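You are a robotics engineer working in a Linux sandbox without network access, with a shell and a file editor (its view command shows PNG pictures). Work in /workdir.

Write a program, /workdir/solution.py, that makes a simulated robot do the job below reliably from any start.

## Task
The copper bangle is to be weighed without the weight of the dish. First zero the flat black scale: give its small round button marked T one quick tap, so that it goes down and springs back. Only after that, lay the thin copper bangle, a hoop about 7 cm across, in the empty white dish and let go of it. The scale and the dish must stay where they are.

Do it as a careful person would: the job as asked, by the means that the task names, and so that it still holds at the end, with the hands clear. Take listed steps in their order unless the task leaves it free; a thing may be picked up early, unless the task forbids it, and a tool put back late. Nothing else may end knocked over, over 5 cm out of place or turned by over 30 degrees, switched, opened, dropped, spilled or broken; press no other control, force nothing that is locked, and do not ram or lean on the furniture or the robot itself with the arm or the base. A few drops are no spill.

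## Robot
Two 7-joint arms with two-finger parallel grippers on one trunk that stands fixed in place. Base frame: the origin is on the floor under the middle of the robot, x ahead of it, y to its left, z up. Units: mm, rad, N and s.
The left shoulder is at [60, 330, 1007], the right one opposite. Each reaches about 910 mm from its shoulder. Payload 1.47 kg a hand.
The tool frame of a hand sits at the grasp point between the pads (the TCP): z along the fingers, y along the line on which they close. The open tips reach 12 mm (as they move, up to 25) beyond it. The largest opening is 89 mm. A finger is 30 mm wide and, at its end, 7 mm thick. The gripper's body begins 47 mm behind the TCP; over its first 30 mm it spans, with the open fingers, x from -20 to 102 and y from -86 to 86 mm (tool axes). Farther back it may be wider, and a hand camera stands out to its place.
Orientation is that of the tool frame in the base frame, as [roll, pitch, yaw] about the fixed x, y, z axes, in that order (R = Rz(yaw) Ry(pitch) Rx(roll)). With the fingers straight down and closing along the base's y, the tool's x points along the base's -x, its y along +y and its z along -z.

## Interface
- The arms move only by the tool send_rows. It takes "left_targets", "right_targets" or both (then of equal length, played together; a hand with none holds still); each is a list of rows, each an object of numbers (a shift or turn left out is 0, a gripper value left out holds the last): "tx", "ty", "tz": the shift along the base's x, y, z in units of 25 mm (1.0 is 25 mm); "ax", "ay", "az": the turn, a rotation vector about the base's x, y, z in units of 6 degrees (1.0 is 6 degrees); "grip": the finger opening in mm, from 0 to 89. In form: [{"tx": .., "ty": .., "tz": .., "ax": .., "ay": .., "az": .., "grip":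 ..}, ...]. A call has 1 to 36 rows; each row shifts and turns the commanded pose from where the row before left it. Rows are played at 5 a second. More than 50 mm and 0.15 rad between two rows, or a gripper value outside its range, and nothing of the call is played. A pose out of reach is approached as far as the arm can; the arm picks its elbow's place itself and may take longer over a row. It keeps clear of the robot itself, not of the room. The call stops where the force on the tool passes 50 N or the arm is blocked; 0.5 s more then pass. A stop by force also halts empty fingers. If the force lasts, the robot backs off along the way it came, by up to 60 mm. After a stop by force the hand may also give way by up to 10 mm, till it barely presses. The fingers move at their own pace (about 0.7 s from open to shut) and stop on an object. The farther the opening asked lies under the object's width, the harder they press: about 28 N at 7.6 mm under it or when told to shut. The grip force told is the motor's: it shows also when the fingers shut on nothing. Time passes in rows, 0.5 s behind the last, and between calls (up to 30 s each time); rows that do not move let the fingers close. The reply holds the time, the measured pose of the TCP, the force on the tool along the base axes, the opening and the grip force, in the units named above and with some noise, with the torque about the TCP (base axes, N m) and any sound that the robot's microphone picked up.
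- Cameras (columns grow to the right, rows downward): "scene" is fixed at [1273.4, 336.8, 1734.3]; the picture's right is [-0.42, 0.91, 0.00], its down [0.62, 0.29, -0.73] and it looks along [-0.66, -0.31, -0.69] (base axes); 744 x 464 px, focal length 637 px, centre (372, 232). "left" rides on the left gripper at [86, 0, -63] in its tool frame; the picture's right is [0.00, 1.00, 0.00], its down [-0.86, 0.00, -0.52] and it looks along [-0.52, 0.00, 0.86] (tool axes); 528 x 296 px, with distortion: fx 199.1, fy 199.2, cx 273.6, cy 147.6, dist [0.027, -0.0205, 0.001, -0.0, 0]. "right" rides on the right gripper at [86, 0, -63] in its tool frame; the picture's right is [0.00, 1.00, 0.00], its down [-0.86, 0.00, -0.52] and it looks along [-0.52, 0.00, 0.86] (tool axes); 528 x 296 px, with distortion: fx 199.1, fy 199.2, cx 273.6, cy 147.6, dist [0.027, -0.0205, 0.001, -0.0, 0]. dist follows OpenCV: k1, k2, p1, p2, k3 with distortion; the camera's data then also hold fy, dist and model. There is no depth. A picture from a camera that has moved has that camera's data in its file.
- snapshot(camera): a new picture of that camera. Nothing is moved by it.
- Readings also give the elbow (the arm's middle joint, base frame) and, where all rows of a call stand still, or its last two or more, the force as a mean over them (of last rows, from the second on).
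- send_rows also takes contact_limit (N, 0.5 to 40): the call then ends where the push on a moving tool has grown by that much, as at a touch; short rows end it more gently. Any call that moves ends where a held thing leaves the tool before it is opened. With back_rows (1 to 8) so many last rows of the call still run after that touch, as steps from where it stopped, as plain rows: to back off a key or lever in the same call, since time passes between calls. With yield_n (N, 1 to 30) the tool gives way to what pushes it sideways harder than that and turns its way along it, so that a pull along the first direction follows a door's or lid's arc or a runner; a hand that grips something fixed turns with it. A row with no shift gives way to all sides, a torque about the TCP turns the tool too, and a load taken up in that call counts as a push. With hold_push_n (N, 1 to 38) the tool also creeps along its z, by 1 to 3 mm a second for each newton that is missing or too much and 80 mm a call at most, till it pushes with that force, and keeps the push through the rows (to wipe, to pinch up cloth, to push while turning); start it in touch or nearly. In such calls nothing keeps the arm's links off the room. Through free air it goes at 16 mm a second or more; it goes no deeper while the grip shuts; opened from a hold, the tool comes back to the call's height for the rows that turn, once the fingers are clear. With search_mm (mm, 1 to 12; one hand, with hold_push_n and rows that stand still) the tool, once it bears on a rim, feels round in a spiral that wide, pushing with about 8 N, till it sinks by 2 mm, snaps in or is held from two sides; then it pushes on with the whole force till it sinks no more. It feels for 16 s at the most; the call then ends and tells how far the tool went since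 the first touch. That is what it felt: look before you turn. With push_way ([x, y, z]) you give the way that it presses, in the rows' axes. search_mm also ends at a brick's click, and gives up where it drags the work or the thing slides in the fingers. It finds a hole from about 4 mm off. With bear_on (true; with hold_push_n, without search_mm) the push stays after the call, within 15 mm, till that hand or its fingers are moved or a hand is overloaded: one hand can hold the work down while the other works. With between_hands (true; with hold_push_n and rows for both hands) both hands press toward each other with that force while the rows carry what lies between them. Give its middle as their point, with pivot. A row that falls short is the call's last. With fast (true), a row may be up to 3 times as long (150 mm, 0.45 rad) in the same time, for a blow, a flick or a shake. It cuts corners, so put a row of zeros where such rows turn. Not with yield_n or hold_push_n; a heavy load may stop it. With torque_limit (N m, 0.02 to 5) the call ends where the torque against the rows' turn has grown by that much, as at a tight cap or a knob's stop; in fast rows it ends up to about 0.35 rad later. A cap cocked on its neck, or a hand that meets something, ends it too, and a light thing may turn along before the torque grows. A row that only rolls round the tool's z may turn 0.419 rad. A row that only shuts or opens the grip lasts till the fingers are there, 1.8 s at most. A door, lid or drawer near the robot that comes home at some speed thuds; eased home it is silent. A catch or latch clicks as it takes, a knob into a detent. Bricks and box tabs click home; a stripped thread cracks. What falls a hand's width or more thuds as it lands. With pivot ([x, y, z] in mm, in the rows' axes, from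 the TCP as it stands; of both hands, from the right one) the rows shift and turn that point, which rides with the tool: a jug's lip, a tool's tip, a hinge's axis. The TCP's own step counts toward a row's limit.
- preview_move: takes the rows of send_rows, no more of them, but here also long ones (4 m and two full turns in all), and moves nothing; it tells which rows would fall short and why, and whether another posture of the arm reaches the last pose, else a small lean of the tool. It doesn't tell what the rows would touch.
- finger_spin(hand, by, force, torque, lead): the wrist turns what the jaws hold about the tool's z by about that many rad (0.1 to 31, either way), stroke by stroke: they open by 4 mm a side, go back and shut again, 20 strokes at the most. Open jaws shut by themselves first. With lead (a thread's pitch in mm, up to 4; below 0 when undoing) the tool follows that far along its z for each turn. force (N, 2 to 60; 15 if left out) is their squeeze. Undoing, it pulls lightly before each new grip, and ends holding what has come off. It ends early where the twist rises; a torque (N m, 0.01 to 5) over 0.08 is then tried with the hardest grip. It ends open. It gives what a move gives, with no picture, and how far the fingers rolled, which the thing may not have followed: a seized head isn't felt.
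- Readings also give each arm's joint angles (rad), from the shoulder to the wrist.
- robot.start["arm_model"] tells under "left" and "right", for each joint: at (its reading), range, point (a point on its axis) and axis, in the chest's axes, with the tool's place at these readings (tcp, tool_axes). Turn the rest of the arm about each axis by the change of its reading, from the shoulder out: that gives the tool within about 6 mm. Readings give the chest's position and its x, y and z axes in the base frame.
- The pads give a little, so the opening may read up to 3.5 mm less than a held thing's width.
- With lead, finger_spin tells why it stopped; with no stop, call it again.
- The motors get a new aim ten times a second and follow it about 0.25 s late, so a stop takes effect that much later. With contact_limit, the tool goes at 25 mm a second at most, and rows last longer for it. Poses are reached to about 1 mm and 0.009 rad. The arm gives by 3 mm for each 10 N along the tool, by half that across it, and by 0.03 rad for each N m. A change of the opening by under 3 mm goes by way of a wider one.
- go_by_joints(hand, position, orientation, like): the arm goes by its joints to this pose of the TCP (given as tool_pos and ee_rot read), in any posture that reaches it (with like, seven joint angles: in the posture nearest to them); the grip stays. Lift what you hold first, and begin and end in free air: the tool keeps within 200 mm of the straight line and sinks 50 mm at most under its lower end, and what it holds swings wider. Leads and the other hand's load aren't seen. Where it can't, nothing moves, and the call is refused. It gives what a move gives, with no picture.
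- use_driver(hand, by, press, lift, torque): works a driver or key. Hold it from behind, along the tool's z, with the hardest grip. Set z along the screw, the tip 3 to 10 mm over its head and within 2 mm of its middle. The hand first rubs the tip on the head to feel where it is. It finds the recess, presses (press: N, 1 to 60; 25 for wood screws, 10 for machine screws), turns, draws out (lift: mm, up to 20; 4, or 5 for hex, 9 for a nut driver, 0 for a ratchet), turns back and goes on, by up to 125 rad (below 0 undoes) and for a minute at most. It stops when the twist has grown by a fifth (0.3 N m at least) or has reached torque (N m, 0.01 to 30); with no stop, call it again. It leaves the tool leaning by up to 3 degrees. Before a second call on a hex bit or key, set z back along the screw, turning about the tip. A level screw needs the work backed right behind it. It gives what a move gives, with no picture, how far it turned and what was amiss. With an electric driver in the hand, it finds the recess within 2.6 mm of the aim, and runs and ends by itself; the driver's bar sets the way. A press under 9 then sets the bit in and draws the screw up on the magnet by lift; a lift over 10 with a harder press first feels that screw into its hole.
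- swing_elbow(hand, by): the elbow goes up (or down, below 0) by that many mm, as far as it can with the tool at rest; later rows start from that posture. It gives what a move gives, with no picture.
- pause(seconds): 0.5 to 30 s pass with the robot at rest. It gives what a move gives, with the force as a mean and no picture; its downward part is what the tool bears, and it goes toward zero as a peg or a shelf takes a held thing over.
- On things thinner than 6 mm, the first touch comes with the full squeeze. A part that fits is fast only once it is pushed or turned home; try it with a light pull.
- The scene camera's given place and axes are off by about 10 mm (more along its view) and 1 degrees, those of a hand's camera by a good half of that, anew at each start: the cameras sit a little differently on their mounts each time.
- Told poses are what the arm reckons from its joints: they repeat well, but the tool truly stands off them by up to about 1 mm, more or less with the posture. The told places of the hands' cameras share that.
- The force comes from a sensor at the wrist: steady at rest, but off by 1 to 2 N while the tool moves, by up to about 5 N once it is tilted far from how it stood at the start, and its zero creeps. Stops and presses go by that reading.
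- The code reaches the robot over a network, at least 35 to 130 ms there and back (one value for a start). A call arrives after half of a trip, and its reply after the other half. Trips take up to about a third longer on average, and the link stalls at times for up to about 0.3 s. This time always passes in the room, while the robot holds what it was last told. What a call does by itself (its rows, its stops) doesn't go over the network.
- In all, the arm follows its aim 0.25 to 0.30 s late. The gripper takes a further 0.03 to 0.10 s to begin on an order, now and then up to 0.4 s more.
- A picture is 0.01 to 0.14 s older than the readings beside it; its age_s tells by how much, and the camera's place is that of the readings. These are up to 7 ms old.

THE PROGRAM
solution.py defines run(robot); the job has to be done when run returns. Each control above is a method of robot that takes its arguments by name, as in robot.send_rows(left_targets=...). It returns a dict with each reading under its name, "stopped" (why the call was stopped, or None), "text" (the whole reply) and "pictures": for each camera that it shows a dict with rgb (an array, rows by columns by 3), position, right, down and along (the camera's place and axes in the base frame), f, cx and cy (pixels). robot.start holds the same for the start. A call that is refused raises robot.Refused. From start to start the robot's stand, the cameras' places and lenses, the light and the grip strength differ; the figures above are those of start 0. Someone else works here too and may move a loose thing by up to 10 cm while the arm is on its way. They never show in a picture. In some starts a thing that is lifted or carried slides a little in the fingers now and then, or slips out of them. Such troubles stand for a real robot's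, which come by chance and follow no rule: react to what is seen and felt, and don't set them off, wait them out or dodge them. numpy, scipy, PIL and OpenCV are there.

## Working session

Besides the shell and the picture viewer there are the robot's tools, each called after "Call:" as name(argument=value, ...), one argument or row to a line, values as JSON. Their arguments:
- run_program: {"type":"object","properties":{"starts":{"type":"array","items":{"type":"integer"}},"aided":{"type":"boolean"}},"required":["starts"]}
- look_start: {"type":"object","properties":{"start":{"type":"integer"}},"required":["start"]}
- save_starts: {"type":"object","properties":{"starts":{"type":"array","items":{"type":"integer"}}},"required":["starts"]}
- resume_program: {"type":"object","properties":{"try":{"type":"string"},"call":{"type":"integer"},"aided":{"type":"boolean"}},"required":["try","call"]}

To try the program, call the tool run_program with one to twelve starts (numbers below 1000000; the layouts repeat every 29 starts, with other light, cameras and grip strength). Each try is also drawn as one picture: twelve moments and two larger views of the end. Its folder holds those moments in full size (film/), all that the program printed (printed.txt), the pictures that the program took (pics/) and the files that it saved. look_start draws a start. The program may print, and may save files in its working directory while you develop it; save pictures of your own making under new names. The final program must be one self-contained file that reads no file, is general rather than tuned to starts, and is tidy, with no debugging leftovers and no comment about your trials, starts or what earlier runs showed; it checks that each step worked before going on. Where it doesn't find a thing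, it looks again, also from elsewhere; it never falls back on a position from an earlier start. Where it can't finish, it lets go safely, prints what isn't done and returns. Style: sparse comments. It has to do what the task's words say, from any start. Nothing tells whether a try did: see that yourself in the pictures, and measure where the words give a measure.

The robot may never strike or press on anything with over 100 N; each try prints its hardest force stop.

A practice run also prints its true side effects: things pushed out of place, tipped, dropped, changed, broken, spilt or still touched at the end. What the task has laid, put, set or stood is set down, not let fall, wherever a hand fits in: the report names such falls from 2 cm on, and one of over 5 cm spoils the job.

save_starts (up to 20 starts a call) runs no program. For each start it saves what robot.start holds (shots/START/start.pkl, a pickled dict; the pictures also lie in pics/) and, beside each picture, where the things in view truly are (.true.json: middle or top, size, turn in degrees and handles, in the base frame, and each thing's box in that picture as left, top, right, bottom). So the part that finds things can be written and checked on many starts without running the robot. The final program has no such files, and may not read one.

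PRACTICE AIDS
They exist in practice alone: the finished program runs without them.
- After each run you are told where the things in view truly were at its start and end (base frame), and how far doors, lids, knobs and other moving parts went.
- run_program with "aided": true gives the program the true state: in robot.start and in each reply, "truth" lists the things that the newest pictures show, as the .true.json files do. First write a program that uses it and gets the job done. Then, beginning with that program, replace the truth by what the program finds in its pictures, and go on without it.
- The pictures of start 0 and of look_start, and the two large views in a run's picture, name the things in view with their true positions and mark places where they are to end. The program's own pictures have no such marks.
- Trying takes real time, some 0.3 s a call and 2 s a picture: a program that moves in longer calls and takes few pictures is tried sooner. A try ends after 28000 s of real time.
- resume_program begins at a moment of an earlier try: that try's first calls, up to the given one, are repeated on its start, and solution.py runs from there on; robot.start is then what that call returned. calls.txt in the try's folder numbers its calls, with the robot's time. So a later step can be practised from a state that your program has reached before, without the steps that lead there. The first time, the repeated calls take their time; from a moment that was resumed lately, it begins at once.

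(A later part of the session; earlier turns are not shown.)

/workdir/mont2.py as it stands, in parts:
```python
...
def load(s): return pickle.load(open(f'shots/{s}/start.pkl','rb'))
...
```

View /workdir/pics/a.png

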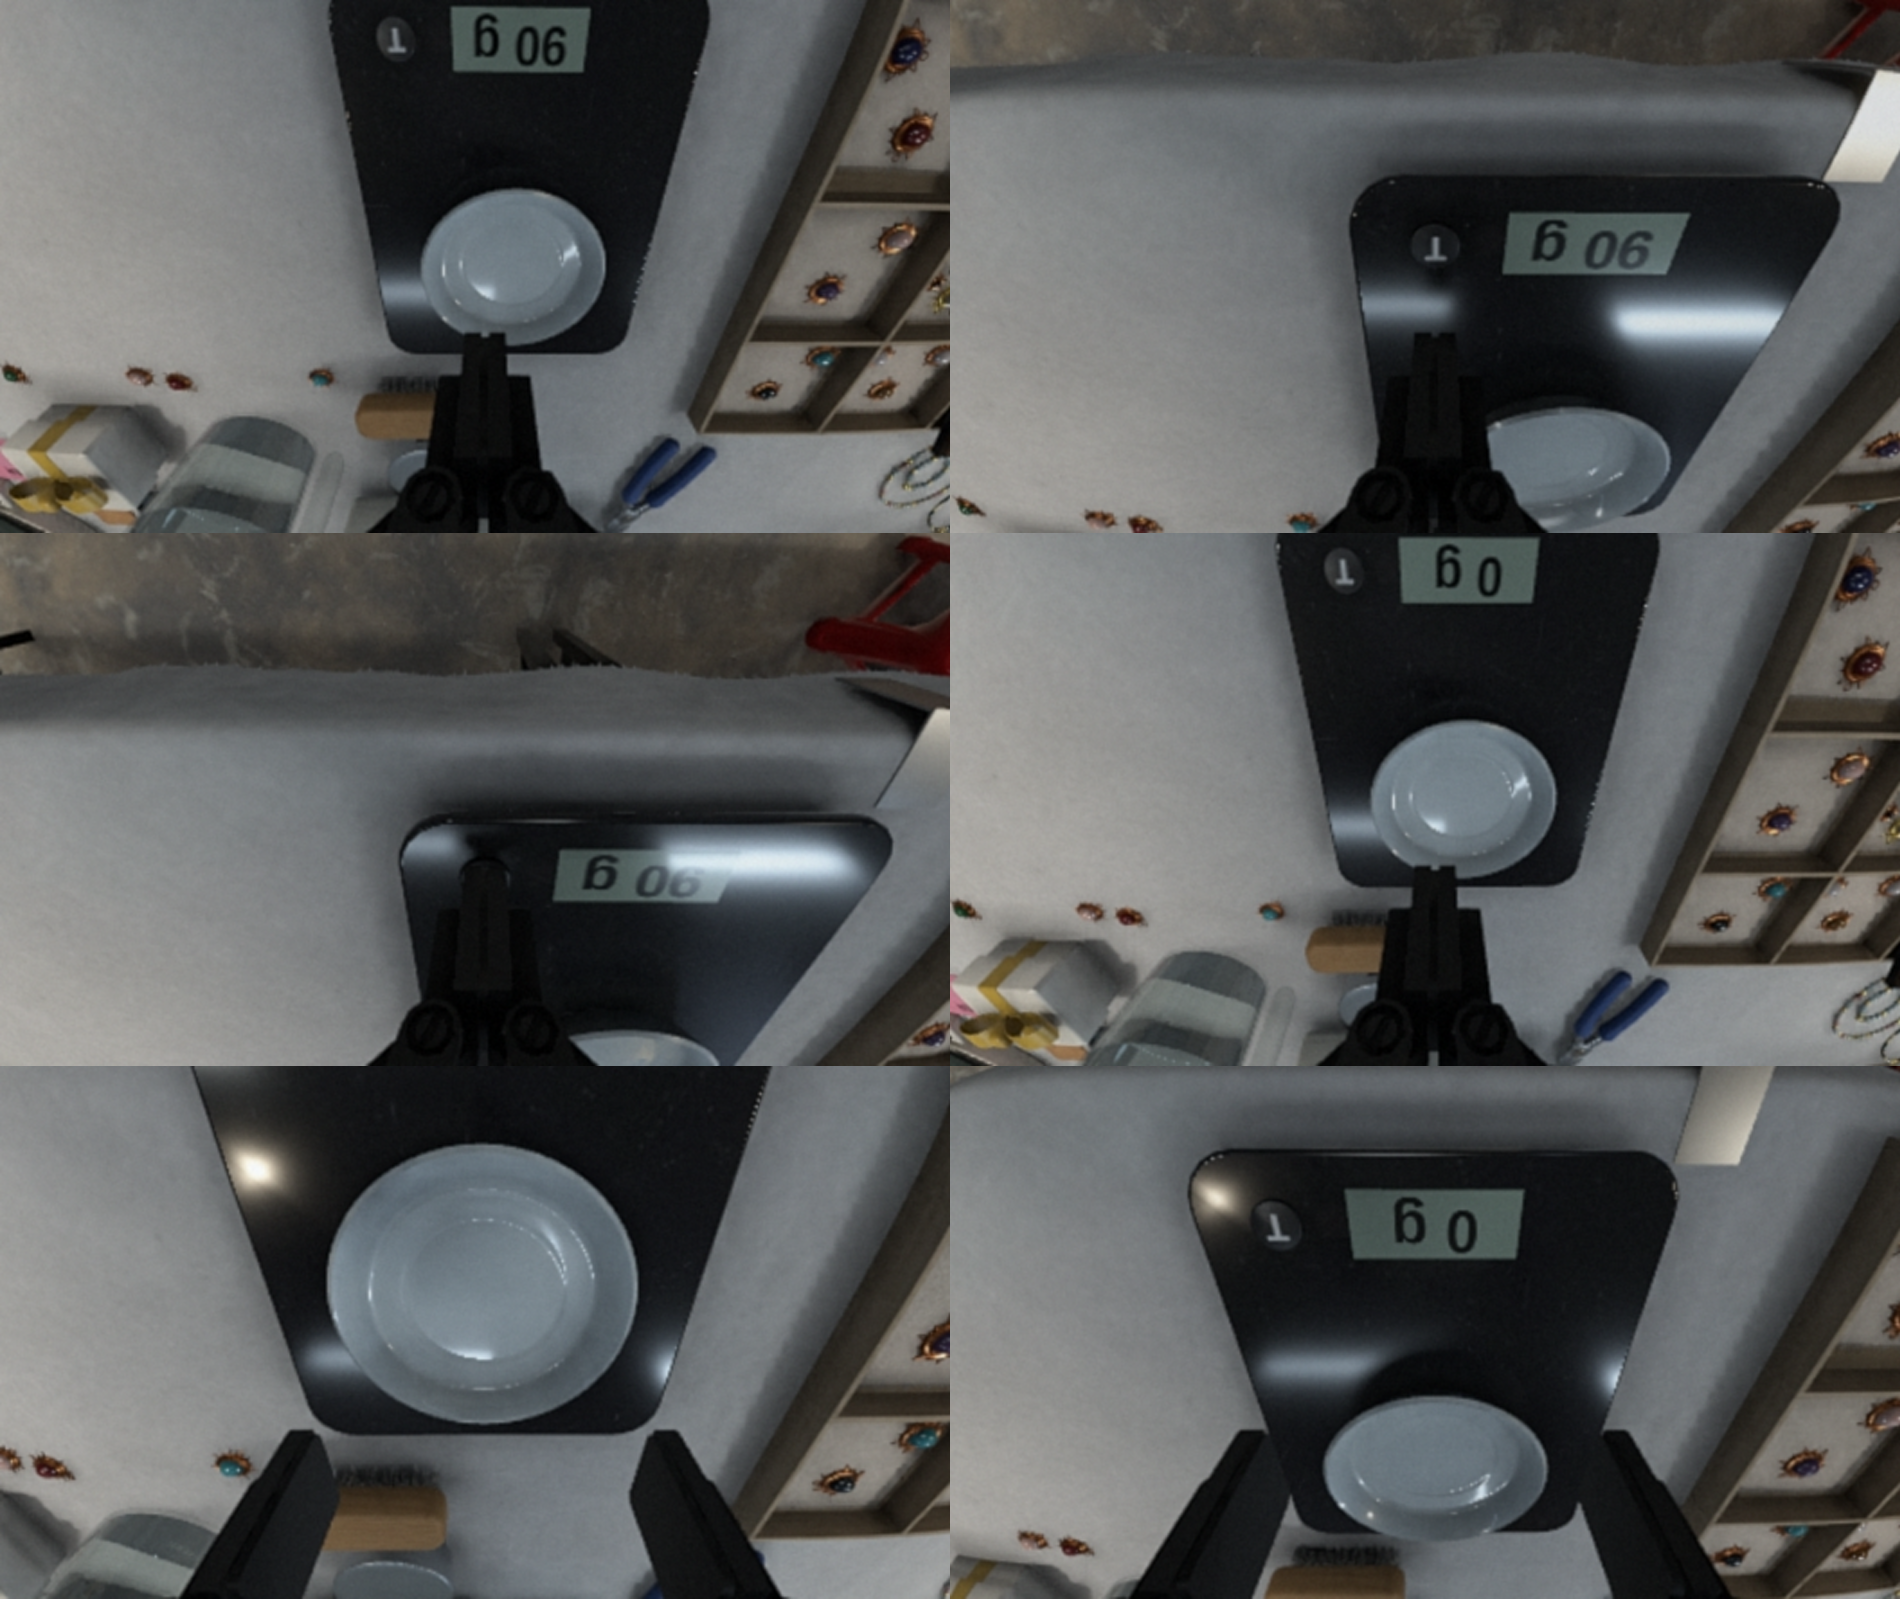

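View /workdir/pics/b.png

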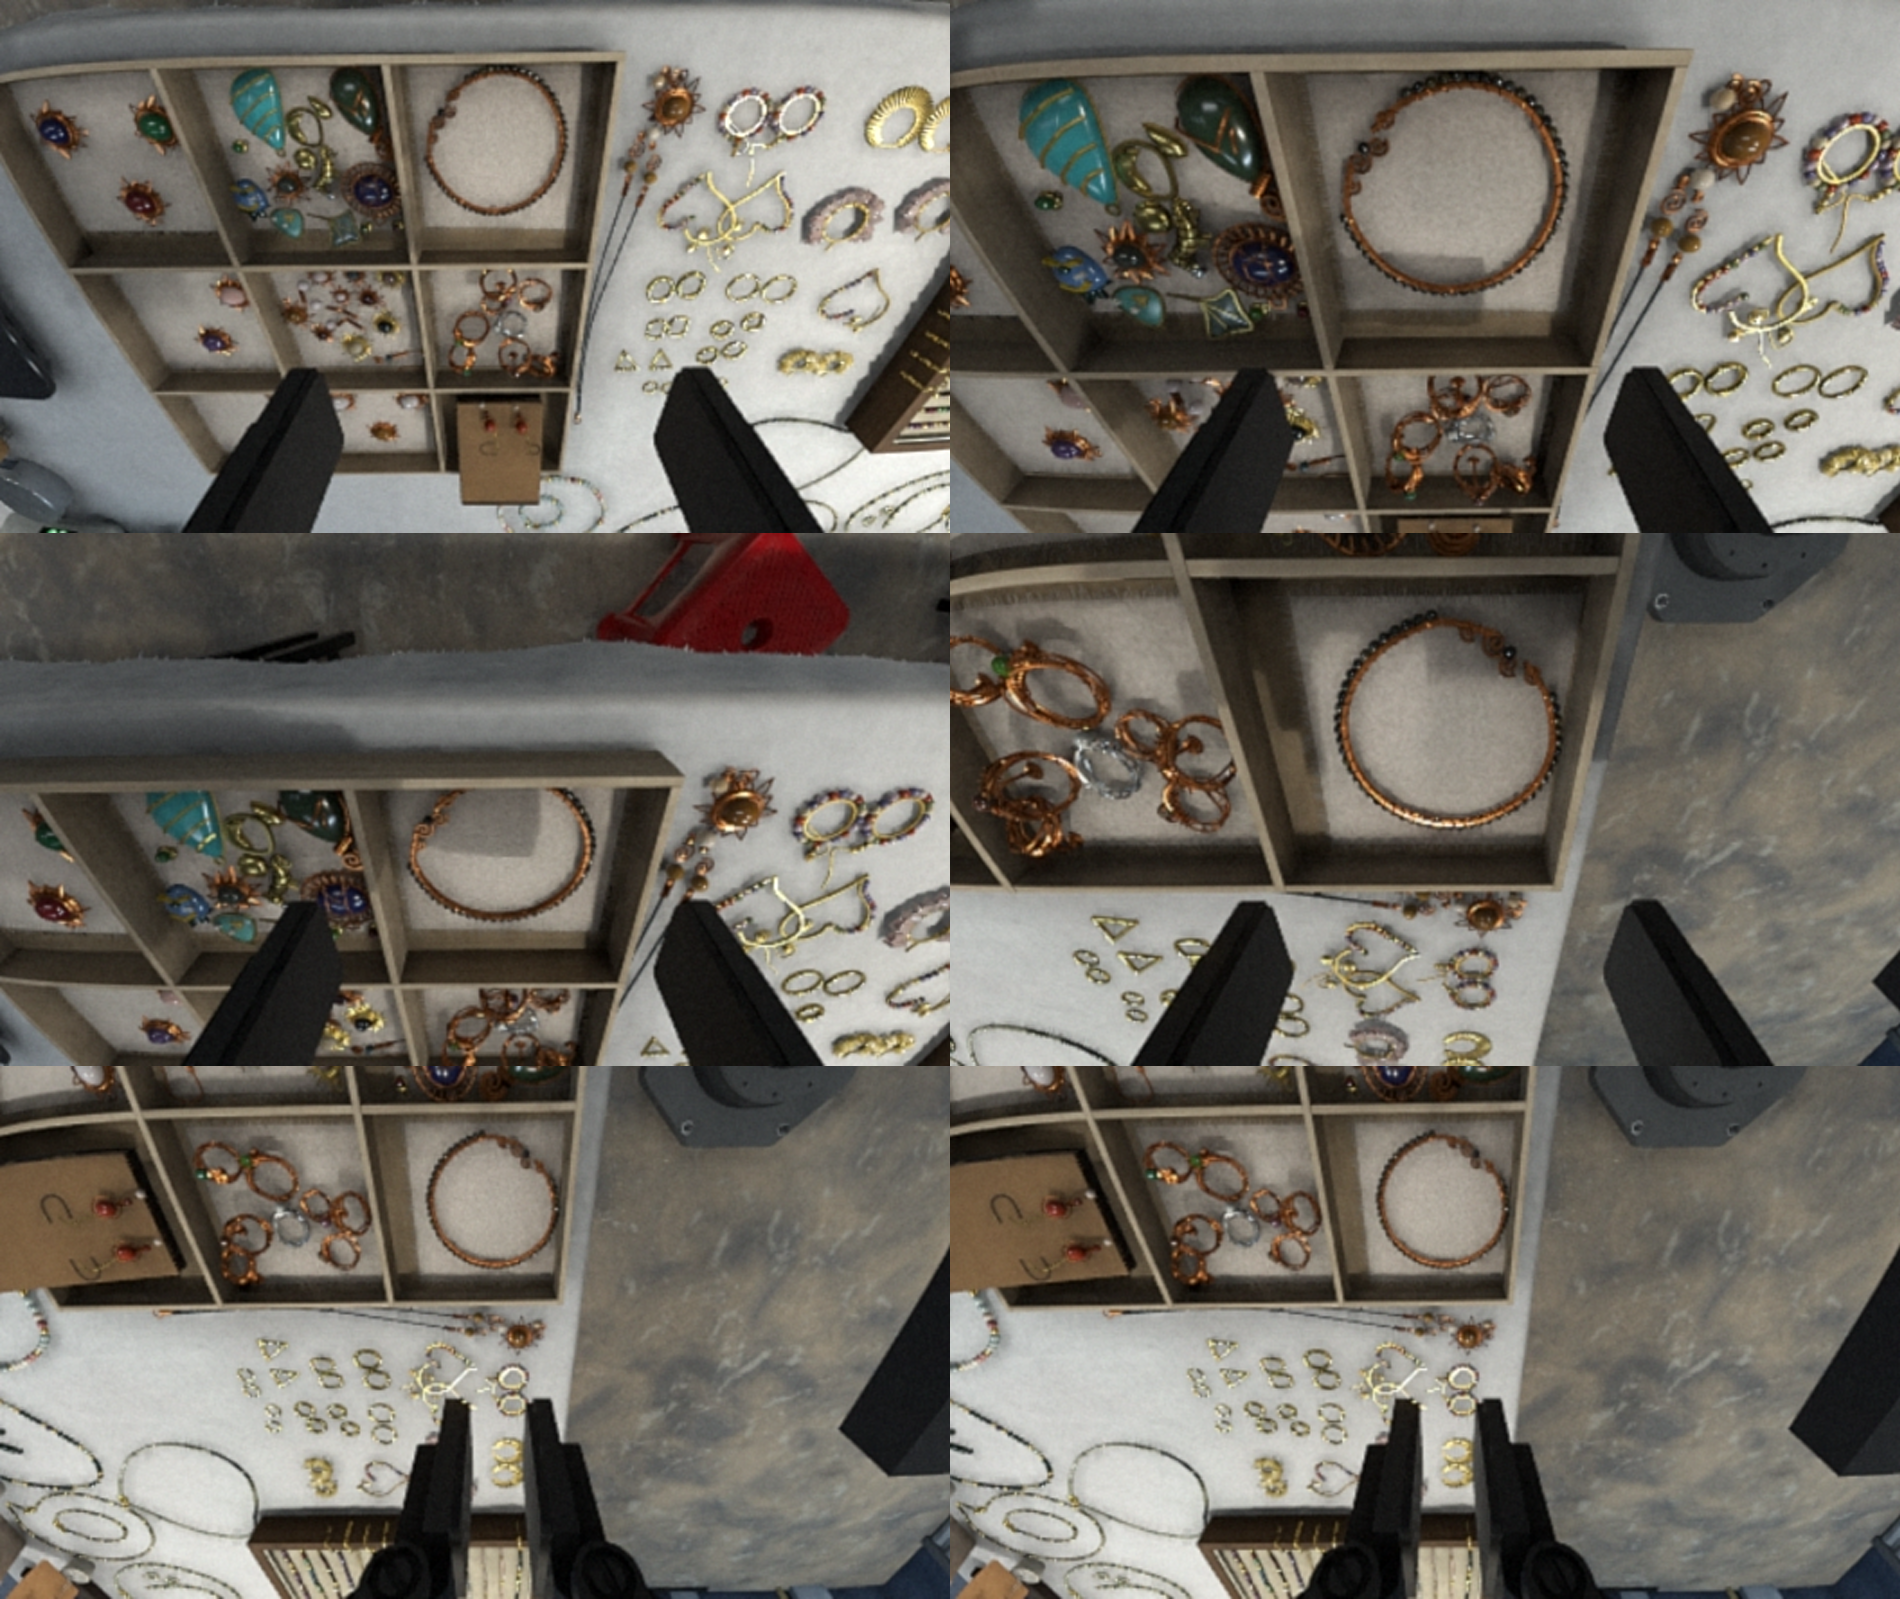

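```bash
cd /workdir; cat > geo.py <<'E'
import pickle,numpy as np,cv2,json
def project(c,P):
    d=np.asarray(P,float)-c['position']
    z=d@c['along'];zz=np.maximum(z,1e-3);x=d@c['right']/zz;y=d@c['down']/zz
    ok=z>10
    if c.get('dist') is not None:
        k1,k2,p1,p2,k3=c['dist'];r=x*x+y*y;ok&=r<2.8;g=1+r*(k1+r*(k2+r*k3))
        x,y=x*g+2*p1*x*y+p2*(r+2*x*x),y*g+p1*(r+2*y*y)+2*p2*x*y
    return np.where(ok,c['cx']+c['f']*x,-1e3),np.where(ok,c['cy']+c.get('fy',c['f'])*y,-1e3)
def top(c,ctr,half,res,z):
    a=np.arange(-half,half+res/2,res)
    X,Y=np.meshgrid(ctr[0]+a,ctr[1]+a,indexing='ij')
    u,v=project(c,np.dstack([X,Y,np.full_like(X,z)]))
    return cv2.remap(c['rgb'],u.astype('f4')-.5,v.astype('f4')-.5,cv2.INTER_CUBIC)
def grid(im,half,res,step=10):
    im=im.copy();o=im.copy()
    for k in np.arange(-(half//step)*step,half+1,step):
        p=int(round((k+half)/res));col=(255,0,0) if k==0 else (0,255,255)
        cv2.line(o,(p,0),(p,9999),col,1);cv2.line(o,(0,p),(9999,p),col,1)
    return cv2.addWeighted(im,.75,o,.25,0)
def pk(f): return list(pickle.load(open(f,'rb'))['pictures'].values())[0]
E
cat > v.py <<'E'
from geo import *
R='runs/003_start0/'
o=[]
for z in (757,775):
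  o.append(np.hstack([grid(top(pk(R+n+'.pkl'),(547,200),70,.25,z),70,.25) for n in ['l2','l4','l1']]))
o.append(np.hstack([grid(top(pk(R+n+'.pkl'),c,70,.25,z),70,.25) for n,c,z in [('r6',(534,-235),768),('r2',(534,-235),768),('r5',(648,-220),790)]]))
cv2.imwrite('pics/a.png',np.vstack(o)[...,::-1])
E
python3 v.py
```

```text
(no output)
```

View /workdir/pics/a.png

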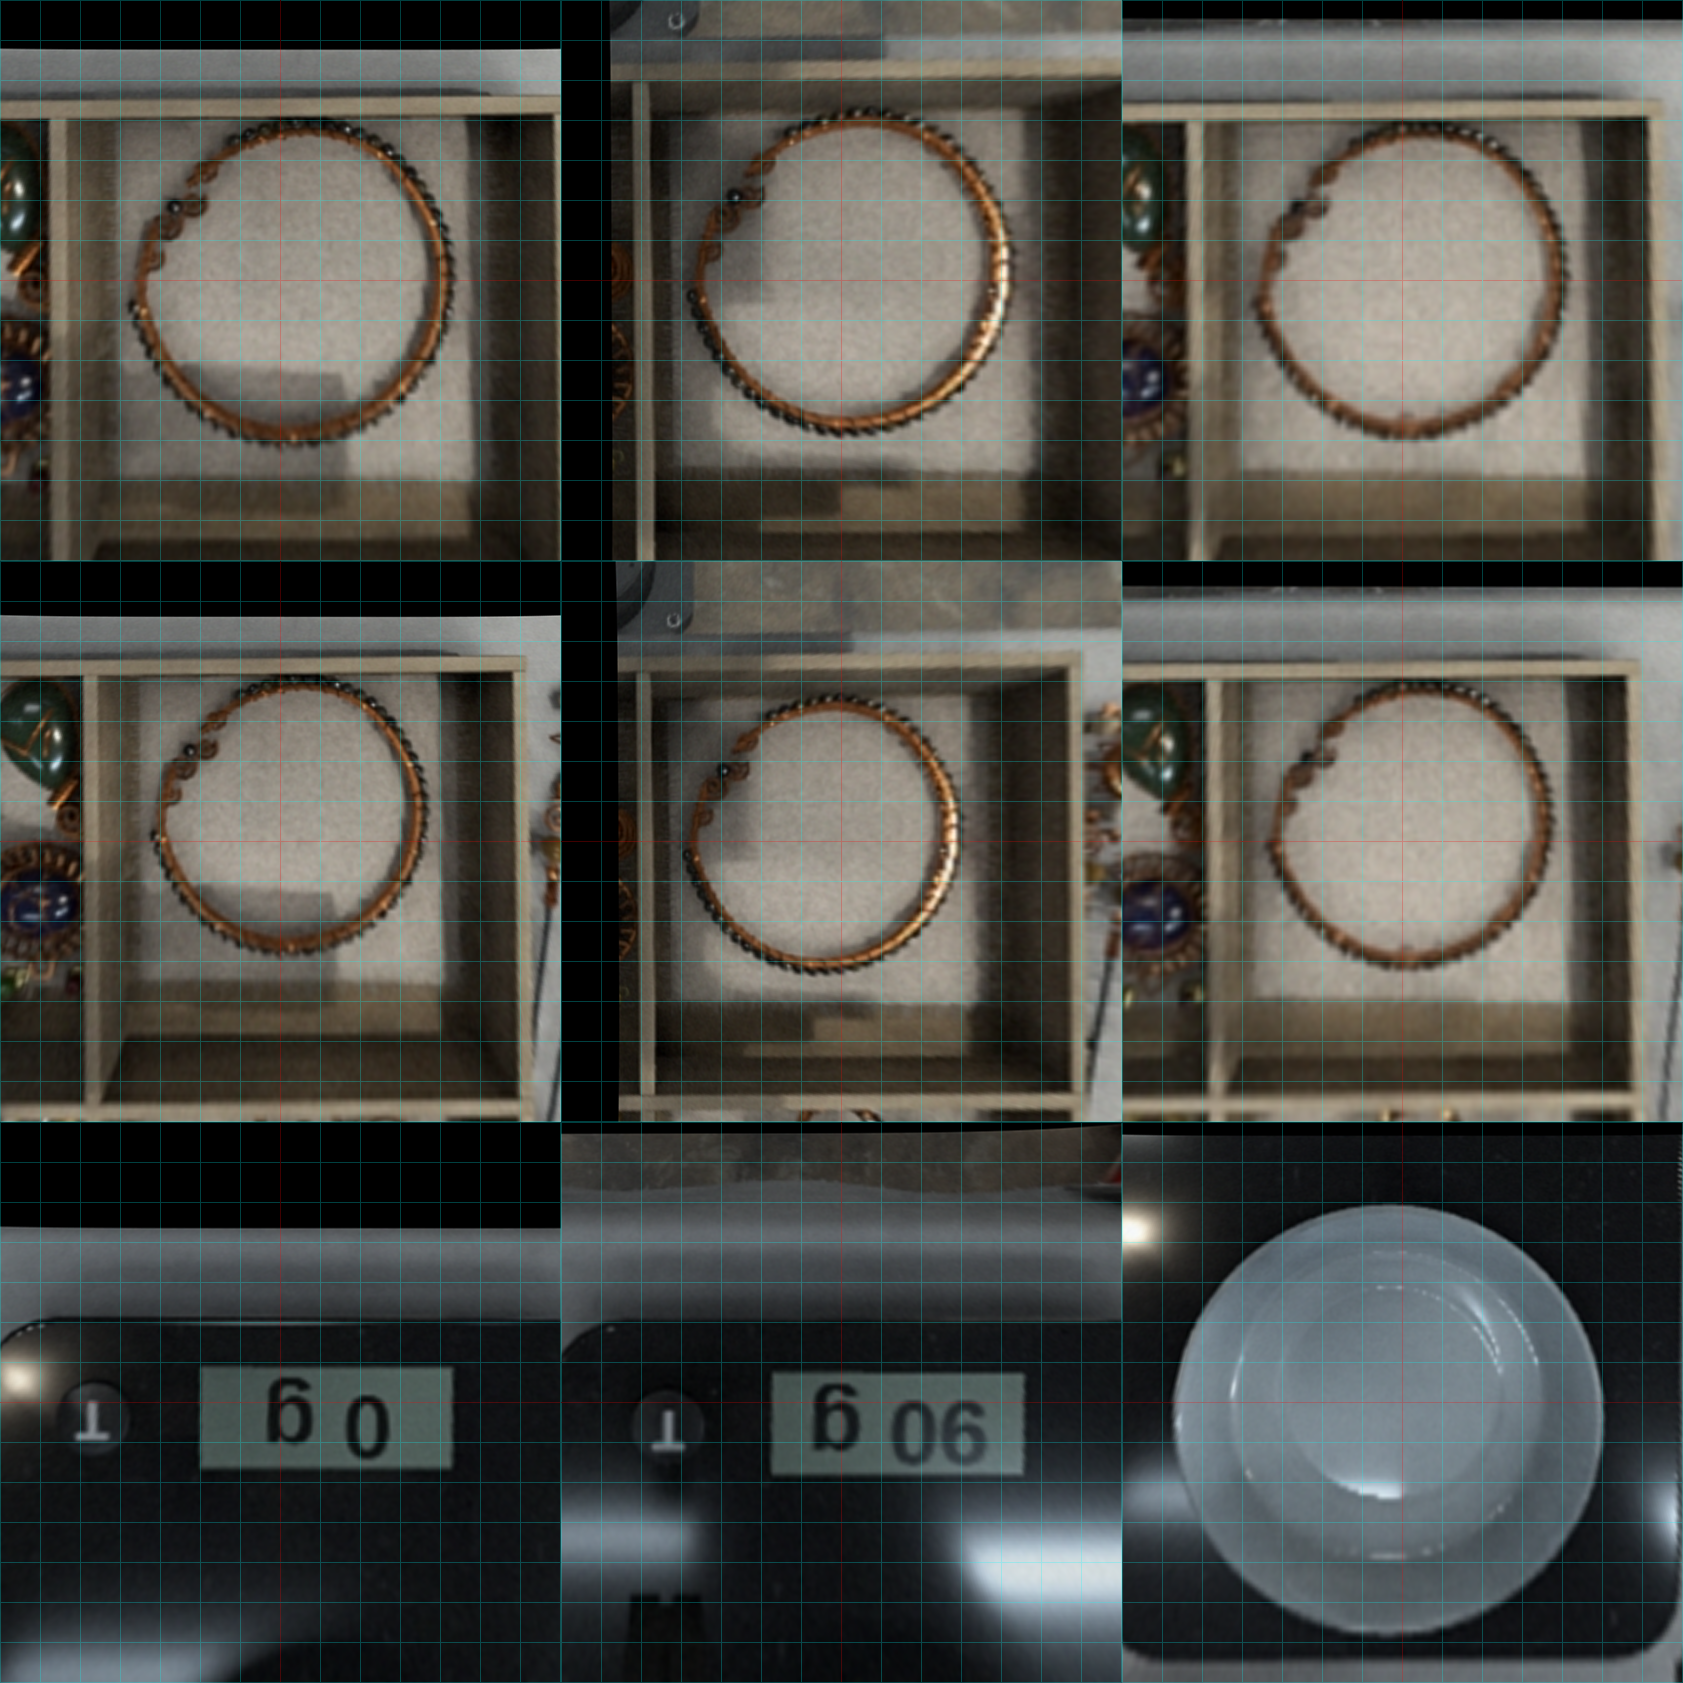

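```bash
cd /workdir; cat > solution.py <<'E'
import numpy as np, pickle
from scipy.spatial.transform import Rotation as Rot
DOWN=np.diag([-1.,1,-1])
UP=np.array([0,0,1.])
def Rz(a): return Rot.from_euler('z',a,degrees=True).as_matrix()
def az(a): return np.array([np.cos(np.radians(a)),np.sin(np.radians(a)),0])
def lean(a,t): return Rot.from_rotvec(np.cross(-UP,az(a))*np.radians(t)).as_matrix()
class B:
    def __init__(s,robot):
        s.r=robot; s.last=robot.start; s.cmd={h:s.pose(h) for h in('left','right')}; s.shots={}; s.T={}; s.note(robot.start)
    def note(s,r):
        for t in r.get('truth') or []:
            if 'centre' in t: s.T[t['name']]=t
    def pose(s,h): return np.array(s.last[h+'_tool_pos']),Rot.from_euler('xyz',s.last[h+'_ee_rot']).as_matrix()
    def rows(s,h,rows,**k):
        r=s.r.send_rows(**{h+'_targets':rows},**k); s.last=r
        extra=[l for l in r['text'].split('\n') if not l.startswith(('t:','left','right','chest'))]
        print(h[0],r['t'],r[h+'_tool_pos'],r[h+'_force'],r[h+'_gripper_width'],r[h+'_grasp_force'],[e[:150] for e in extra])
        return r
    def move(s,h,p,R=None,grip=None,step=40,turn=.14,**k):
        p0,R0=s.cmd[h]; d=np.array(p)-p0
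        R=R0 if R is None else R
        w=Rot.from_matrix(R@R0.T).as_rotvec()
        n=int(max(1,np.ceil(np.linalg.norm(d)/step),np.ceil(np.linalg.norm(w)/turn)))
        row=dict(zip(['tx','ty','tz','ax','ay','az'],map(float,np.r_[d/n/25,np.degrees(w)/n/6])))
        if grip is not None: row['grip']=grip
        s.cmd[h]=(np.array(p,float),R)
        while n>0:
            r=s.rows(h,[row]*min(n,36),**k); n-=36
            if r['stopped']: s.cmd[h]=s.pose(h); break
        return r
    def snap(s,c,name):
        r=s.r.snapshot(camera=c); s.note(r)
        s.shots[name]=dict(pic=r['pictures'][c],truth=r.get('truth'),read={k:v for k,v in s.last.items() if k not in('pictures','truth')})
        pickle.dump(s.shots,open('shots.pkl','wb'))
        print('snap',name,[(t['name'][:13],t['centre'],t.get('tilt')) for t in r.get('truth') or [] if 'centre' in t and t['name'] in('copper bangle','trinket dish','bench scale')])
        return r
def run(robot):
    b=B(robot);T=b.T
    pos=lambda n:np.array(T[n]['centre'])
    bt=pos('bench scale tare button')+[0,0,2]
    b.move('right',bt+[50,50,110],DOWN,grip=0); b.snap('right','r1')
    bt=pos('bench scale tare button')+[0,0,2]
    b.move('right',bt+[0,0,36],DOWN)
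    r=b.rows('right',[{'tz':-.12}]*7+[{'tz':1.2}],contact_limit=3,back_rows=1); b.cmd['right']=b.pose('right')
    b.move('right',bt+[50,50,110],DOWN); b.snap('right','r2')
    b.move('right',[400,-380,1000],DOWN)
    c=pos('copper bangle')
    for i,(yaw,h,back,t) in enumerate([(0,130,40,0),(60,90,60,20),(135,130,50,-15),(135,70,40,0)]):
        b.move('left',c+az(yaw)*back+UP*h,lean(yaw,t)@Rz(yaw)@DOWN,grip=20); b.snap('left','l%d'%i)
    c=pos('copper bangle')
    phi=45;R=Rz(phi+90)@DOWN;g=c+az(phi)*33.7
    b.move('left',g+UP*60,R); b.snap('left','over')
    b.move('left',g+UP*28,R,step=5,contact_limit=4)
    b.move('left',g+UP*14,R,step=1,contact_limit=3)
    p=b.pose('left')[0];print('floor',p)
    b.move('left',p+UP*.8,R); b.snap('left','down')
    b.rows('left',[{'grip':0}]); b.snap('left','shut')
    g=b.cmd['left'][0].copy();g[2]=835
    b.move('left',g,step=15); b.snap('left','lift');b.snap('scene','slift')
    d=pos('trinket dish')
    v=d[:2]-[60,330];a=np.degrees(np.arctan2(v[1],v[0]));r=np.linalg.norm(v)-33.7+4
    t=next(t for t in np.arange(0,40,.5) if 649+76*np.cos(np.radians(t))+247*np.sin(np.radians(t))>r+10)
    print('tilt',t,r,a)
    R2=lean(a,t)@Rz(a-90)@DOWN;e=d-az(a)*29.7;e[2]=835
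    w=Rot.from_matrix(R2@R.T).as_rotvec()
    for k in (1,2,3):
        b.move('left',g+(e-g)*k/3,Rot.from_rotvec(w*k/3).as_matrix()@R,step=25); b.snap('left','carry%d'%k)
    b.snap('scene','sover')
    tip=d-az(a)*29.7;tip[2]=775
    print(robot.preview_move(left_targets=[{'tz':-1},{'tx':1,'ty':-1}]))
    e=tip-R2[:,2]*24.5
    b.move('left',e+UP*25,R2,step=15);b.snap('left','pre')
    b.move('left',e-UP*3,R2,step=1.5,contact_limit=2.5)
    print('dish touch',b.pose('left')[0]+R2[:,2]*24.5-d)
    b.snap('left','touch');b.snap('scene','stouch')
    b.rows('left',[{'grip':15}]);b.snap('left','open')
    b.move('left',b.cmd['left'][0]-R2[:,2]*60,step=10);b.snap('left','after')
    b.move('left',[480,150,950],R2)
    b.move('right',bt+[90,50,110],DOWN,grip=89); b.snap('right','r3')
    b.move('right',[400,-380,1000],DOWN)
E
```

```text
(no output)
```

Call:
run_program(
  starts=[0],
  aided=true,
)

```text
start 0: the program ran to its end; ended at 52 s after 47 calls; force stops 0; side effects: none; picture: runs/004_start0/film.png
truly, at the start (base frame, mm): bench scale tare button middle [534.0, -275.0, 769.0], slid to -0.0 (shut 0.0, open 2.0); copper bangle middle [547.0, 200.0, 756.0], turned -90.0 degrees; trinket dish top [648.0, -220.0, 775.0], turned -90.0 degrees; bench scale middle [620.0, -220.0, 759.0], turned -90.0 degrees; trinket dish middle [648.0, -220.0, 779.0], turned -90.0 degrees; green stone pendant middle [531.0, 135.0, 759.0], turned -90.0 degrees; turquoise shell pendant middle [530.0, 82.0, 757.0], turned -90.0 degrees; dolphin charm middle [536.0, 103.0, 756.0], turned -90.0 degrees; seahorse charm middle [559.0, 108.0, 758.0], turned -90.0 degrees; linen liner middle [552.0, 100.0, 753.0], turned -90.0 degrees; lapis pendant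 middle [572.0, 132.0, 758.0], turned -90.0 degrees; linen liner middle [552.0, 202.0, 754.0], turned -90.0 degrees; copper sun charm middle [566.0, 85.0, 758.0], turned -90.0 degrees; malachite sun pendant middle [535.0, 28.0, 758.0], turned -90.0 degrees; fish bead middle [576.0, 62.0, 757.0], turned -90.0 degrees; ray charm middle [594.0, 105.0, 755.0], turned -90.0 degrees
truly, at the end (base frame, mm): bench scale tare button middle [534.0, -275.0, 769.0], slid to -0.0 (shut 0.0, open 2.0); copper bangle middle [550.0, 200.0, 756.0], turned -89.0 degrees; trinket dish top [638.0, -211.0, 775.0], turned -90.0 degrees; bench scale middle [620.0, -220.0, 759.0], turned -90.0 degrees; trinket dish middle [638.0, -211.0, 779.0], turned -90.0 degrees; green stone pendant middle [531.0, 135.0, 759.0], turned -90.0 degrees; dolphin charm middle [536.0, 103.0, 756.0], turned -90.0 degrees; turquoise shell pendant middle [530.0, 82.0, 757.0], turned -90.0 degrees; seahorse charm middle [559.0, 108.0, 758.0], turned -90.0 degrees; lapis pendant middle [572.0, 132.0, 758.0], turned -90.0 degrees; linen liner middle [552.0, 100.0, 753.0], turned -90.0 degrees; linen liner middle [552.0, 203.0, 754.0], turned -90.0 degrees; copper sun charm middle [566.0, 85.0, 758.0], turned -90.0 degrees; ray charm middle [594.0, 105.0, 755.0], turned -90.0 degrees; fish bead middle [576.0, 62.0, 757.0], turned -90.0 degrees; enamel charm middle [591.0, 78.0, 756.0], turned -90.0 degrees
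truly, parts that move: bench scale tare button slides from 0 (shut) to 2 (open) mm: -0 at the start, -0 to -0 on the way, -0 at the end
t', 'centre': [679.0, 0.0, 758.0], 'size': [30.0, 28.0, 8.0], 'yaw': -90.0, 'tilt': 0, 'foot_top_z': [754.0, 762.0]}, {'name': 'linen liner', 'centre': [552.0, -2.0, 754.0], 'size': [88.0, 85.0, 1.0], 'yaw': -90.0, 'tilt': 0, 'foot_top_z': [753.0, 754.0]}, {'name': 'turquoise wrapped pendant', 'centre': [772.0, -373.0, 754.0], 'size': [27.0, 28.0, 7.0], 'yaw': -90.0, 'tilt': 0, 'foot_top_z': [750.0, 757.0]}, {'name': 'rose quartz sun pendant', 'centre': [639.0, 29.0, 758.0], 'size': [29.0, 30.0, 8.0], 'yaw': -90.0, 'tilt': 0, 'foot_top_z': [754.0, 762.0]}, {'name': 'linen liner', 'centre': [765.0, -2.0, 754.0], 'size': [88.0, 93.0, 1.0], 'yaw': -90.0, 'tilt': 0, 'foot_top_z': [753.0, 754.0]}, {'name': 'malachite sun pendant', 'centre': [535.0, 28.0, 758.0], 'size': [30.0, 30.0, 8.0], 'yaw': -90.0, 'tilt': 0, 'foot_top_z': [754.0, 762.0]}, {'name': 'onyx sun pendant', 'centre': [784.0, -1.0, 758.0], 'size': [30.0, 30.0, 8.0], 'yaw': -90.0, 'tilt': 0, 'foot_top_z': [754.0, 762.0]}], 'pictures': {}}
l 35.4 [620.3, -196.5, 823.2] [0.3, -0.2, 0.3] 0.0 23.0 []
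snap pre [('copper bangle', [550.0, 200.0, 756.0], 0), ('bench scale', [620.0, -220.0, 759.0], 0), ('trinket dish', [648.0, -220.0, 779.0], 0)]
l 39.9 [620.8, -195.5, 799.5] [0.6, -0.3, 1.8] 0.0 22.8 ["stopped in row 18 (left hand): the force on the tool changed by as much as was asked; the commanded pose now lies on the row's line, as far along as t"]
dish touch [-22.56904684  20.16832613  -3.16518274]
snap touch [('copper bangle', [550.0, 200.0, 756.0], 0), ('bench scale', [620.0, -220.0, 759.0], 0), ('trinket dish', [646.0, -218.0, 782.0], 5)]
snap stouch [('copper bangle', [550.0, 200.0, 756.0], 0), ('bench scale', [620.0, -220.0, 759.0], 0), ('trinket dish', [646.0, -218.0, 782.0], 5)]
l 41.3 [621.2, -195.9, 802.9] [0.5, -0.4, 3.7] 14.7 0.1 []
snap open [('copper bangle', [550.0, 200.0, 756.0], 0), ('bench scale', [620.0, -220.0, 759.0], 0), ('trinket dish', [640.0, -214.0, 782.0], 5)]
l 43.5 [609.2, -184.8, 857.8] [0.2, -0.2, 0.0] 14.7 0.0 []
snap after [('copper bangle', [550.0, 200.0, 756.0], 0), ('bench scale', [620.0, -220.0, 759.0], 0), ('trinket dish', [638.0, -211.0, 779.0], 0)]
l 47.2 [481.2, 150.1, 951.5] [0.4, 0.0, -0.1] 14.7 0.2 []
r 49.6 [624.2, -224.1, 880.9] [-0.1, 0.3, 0.0] 88.8 0.1 []
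snap r3 [('copper bangle', [550.0, 200.0, 756.0], 0), ('bench scale', [620.0, -220.0, 759.0], 0), ('trinket dish', [638.0, -211.0, 779.0], 0)]
r 52.1 [400.1, -379.7, 999.4] [-0.3, 0.2, -0.1] 88.8 0.0 []
```

```bash
cd /workdir; cut -c1-700 runs/004_start0/printed.txt; cat > sh.py <<'E'
import pickle,numpy as np,cv2,sys
S=pickle.load(open(sys.argv[1]+'/shots.pkl','rb'));names=sys.argv[2:] or list(S)
o=[]
for n in names:
    if n not in S: continue
    im=cv2.resize(S[n]['pic']['rgb'],(660,370) if len(names)>6 else (950,533),interpolation=cv2.INTER_CUBIC).copy();cv2.putText(im,n,(5,20),0,.7,(255,255,0),2);o.append(im)
k=3 if len(names)>6 else 2
while len(o)%k:o.append(o[0]*0)
cv2.imwrite('pics/a.png',np.vstack([np.hstack(o[i:i+k]) for i in range(0,len(o),k)])[...,::-1])
E
python3 sh.py runs/004_start0 over down shut lift touch open
```

```text
r 2.2 [584.1, -224.7, 881.0] [0.1, -0.3, -0.2] 0.0 19.9 []
snap r1 [('copper bangle', [547.0, 200.0, 756.0], 0), ('bench scale', [620.0, -220.0, 759.0], 0), ('trinket dish', [648.0, -220.0, 779.0], 0)]
r 3.6 [534.4, -274.9, 806.7] [-0.3, -0.2, -0.3] 0.0 20.1 []
r 6.4 [533.6, -275.2, 822.8] [0.0, -0.7, -0.2] 0.0 20.5 ['a touch in row 7; it went on from row 8', 'heard: click']
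r 7.7 [584.6, -225.1, 880.8] [0.1, -0.3, 0.0] 0.0 19.5 []
snap r2 [('copper bangle', [547.0, 200.0, 756.0], 0), ('bench scale', [620.0, -220.0, 759.0], 0), ('trinket dish', [648.0, -220.0, 779.0], 0)]
r 9.9 [399.5, -379.6, 999.5] [-0.1, -0.3, -0.2] 0.0 19.8 []
l 11.9 [587.7, 200.3, 886.2] [0.6, 0.1, 0.2] 20.1 0.0 []
snap l0 [('copper bangle', [547.0, 200.0, 756.0], 0), ('bench scale', [620.0, -220.0, 759.0], 0), ('trinket dish', [648.0, -220.0, 779.0], 0)]
l 14.3 [577.6, 252.5, 846.8] [-0.2, -0.1, 0.3] 19.5 0.0 []
snap l1 [('copper bangle', [547.0, 200.0, 756.0], 0), ('bench scale', [620.0, -220.0, 759.0], 0), ('trinket dish', [648.0, -220.0, 779.0], 0)]
l 17.4 [512.8, 235.3, 885.7] [0.1, -0.4, -0.3] 19.5 0.0 []
snap l2 [('copper bangle', [547.0, 200.0, 756.0], 0), ('bench scale', [620.0, -220.0, 759.0], 0), ('trinket dish', [648.0, -220.0, 779.0], 0)]
l 18.8 [519.6, 229.0, 825.8] [-0.1, -0.6, 0.0] 19.5 0.1 []
snap l3 [('copper bangle', [547.0, 200.0, 756.0], 0), ('bench scale', [620.0, -220.0, 759.0], 0), ('trinket dish', [648.0, -220.0, 779.0], 0)]
l 20.0 [571.9, 224.1, 814.9] [0.3, 0.0, 0.0] 19.5 0.0 []
snap over [('copper bangle', [547.0, 200.0, 756.0], 0), ('bench scale', [620.0, -220.0, 759.0], 0), ('trinket dish', [648.0, -220.0, 779.0], 0)]
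l 22.2 [571.8, 224.8, 783.4] [-0.1, -0.5, -0.1] 19.5 0.0 []
l 24.2 [571.9, 224.6, 779.6] [0.1, -0.1, 0.2] 19.5 0.1 ["stopped in row 6 (left hand): the force on the tool changed by as much as was asked; the commanded pose now lies on the row's line, as far along as th"]
floor [571.9 224.6 779.6]
l 25.1 [572.1, 223.8, 780.4] [-0.1, -0.1, 0.0] 19.5 0.1 []
snap down [('copper bangle', [547.0, 200.0, 756.0], 0), ('bench scale', [620.0, -220.0, 759.0], 0), ('trinket dish', [648.0, -220.0, 779.0], 0)]
l 26.3 [573.2, 223.7, 783.2] [0.2, -0.5, 5.2] 0.0 21.9 []
snap shut [('copper bangle', [550.0, 200.0, 756.0], 0), ('bench scale', [620.0, -220.0, 759.0], 0), ('trinket dish', [648.0, -220.0, 779.0], 0)]
l 27.6 [571.8, 223.5, 792.8] [0.6, -0.4, 1.6] 0.0 22.6 ['stopped in row 3 (left hand): the held thing left the tool; the commanded pose is now the measured one']
snap lift [('copper bangle', [550.0, 200.0, 756.0], 0), ('bench scale', [620.0, -220.0, 759.0], 0), ('trinket dish', [648.0, -220.0, 779.0], 0)]
snap slift [('copper bangle', [550.0, 200.0, 756.0], 0), ('bench scale', [620.0, -220.0, 759.0], 0), ('trinket dish', [648.0, -220.0, 779.0], 0)]
tilt 15.0 775.4360133542655 -43.08749477986291
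l 29.8 [589.5, 83.7, 834.2] [0.3, -0.1, -0.2] 0.0 23.2 []
snap carry1 [('copper bangle', [550.0, 200.0, 756.0], 0), ('bench scale', [620.0, -220.0, 759.0], 0), ('trinket dish', [648.0, -220.0, 779.0], 0)]
l 31.9 [606.7, -57.9, 834.1] [0.2, 0.1, 0.1] 0.0 22.9 []
snap carry2 [('copper bangle', [550.0, 200.0, 756.0], 0), ('bench scale', [620.0, -220.0, 759.0], 0), ('trinket dish', [648.0, -220.0, 779.0], 0)]
l 34.1 [625.5, -198.8, 833.9] [0.1, -0.3, -0.3] 0.0 23.0 []
snap carry3 [('copper bangle', [550.0, 200.0, 756.0], 0), ('bench scale', [620.0, -220.0, 759.0], 0), ('trinket dish', [648.0, -220.0, 779.0], 0)]
snap sover [('copper bangle', [550.0, 200.0, 756.0], 0), ('bench scale', [620.0, -220.0, 759.0], 0), ('trinket dish', [648.0, -220.0, 779.0], 0)]
{'stopped': None, 'text': 'left hand would fall short: row 2 (row 2: the arm is stretched; short by 25.0 mm and 0.0 rad; no clear posture reaches the last pose from here; it does with the tool turned by [-0.367, -0.384, 0.0] rad about the base axes)', 'left hand would fall short': 'row 2 (row 2: the arm is stretched; short by 25.0 mm and 0.0 rad; no clear posture reaches the last pose from here; it does with the tool turned by [-0.367, -0.384, 0.0] rad about the base axes)', 'truth': [{'name': 'bench scale tare button', 'centre': [534.0, -275.0, 769.0], 'handles': [[534.0, -275.0, 771.0]], 'moves': 'slides', 'axis': [0.0, 0.0, -1.0], 'now': -0.0, 'shut_open': [0.0, 2.0]}, {'name': 'copper ba
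l 35.4 [620.3, -196.5, 823.2] [0.3, -0.2, 0.3] 0.0 23.0 []
snap pre [('copper bangle', [550.0, 200.0, 756.0], 0), ('bench scale', [620.0, -220.0, 759.0], 0), ('trinket dish', [648.0, -220.0, 779.0], 0)]
l 39.9 [620.8, -195.5, 799.5] [0.6, -0.3, 1.8] 0.0 22.8 ["stopped in row 18 (left hand): the force on the tool changed by as much as was asked; the commanded pose now lies on the row's line, as far along as t"]
dish touch [-22.56904684  20.16832613  -3.16518274]
snap touch [('copper bangle', [550.0, 200.0, 756.0], 0), ('bench scale', [620.0, -220.0, 759.0], 0), ('trinket dish', [646.0, -218.0, 782.0], 5)]
snap stouch [('copper bangle', [550.0, 200.0, 756.0], 0), ('bench scale', [620.0, -220.0, 759.0], 0), ('trinket dish', [646.0, -218.0, 782.0], 5)]
l 41.3 [621.2, -195.9, 802.9] [0.5, -0.4, 3.7] 14.7 0.1 []
snap open [('copper bangle', [550.0, 200.0, 756.0], 0), ('bench scale', [620.0, -220.0, 759.0], 0), ('trinket dish', [640.0, -214.0, 782.0], 5)]
l 43.5 [609.2, -184.8, 857.8] [0.2, -0.2, 0.0] 14.7 0.0 []
snap after [('copper bangle', [550.0, 200.0, 756.0], 0), ('bench scale', [620.0, -220.0, 759.0], 0), ('trinket dish', [638.0, -211.0, 779.0], 0)]
l 47.2 [481.2, 150.1, 951.5] [0.4, 0.0, -0.1] 14.7 0.2 []
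r 49.6 [624.2, -224.1, 880.9] [-0.1, 0.3, 0.0] 88.8 0.1 []
snap r3 [('copper bangle', [550.0, 200.0, 756.0], 0), ('bench scale', [620.0, -220.0, 759.0], 0), ('trinket dish', [638.0, -211.0, 779.0], 0)]
r 52.1 [400.1, -379.7, 999.4] [-0.3, 0.2, -0.1] 88.8 0.0 []
```

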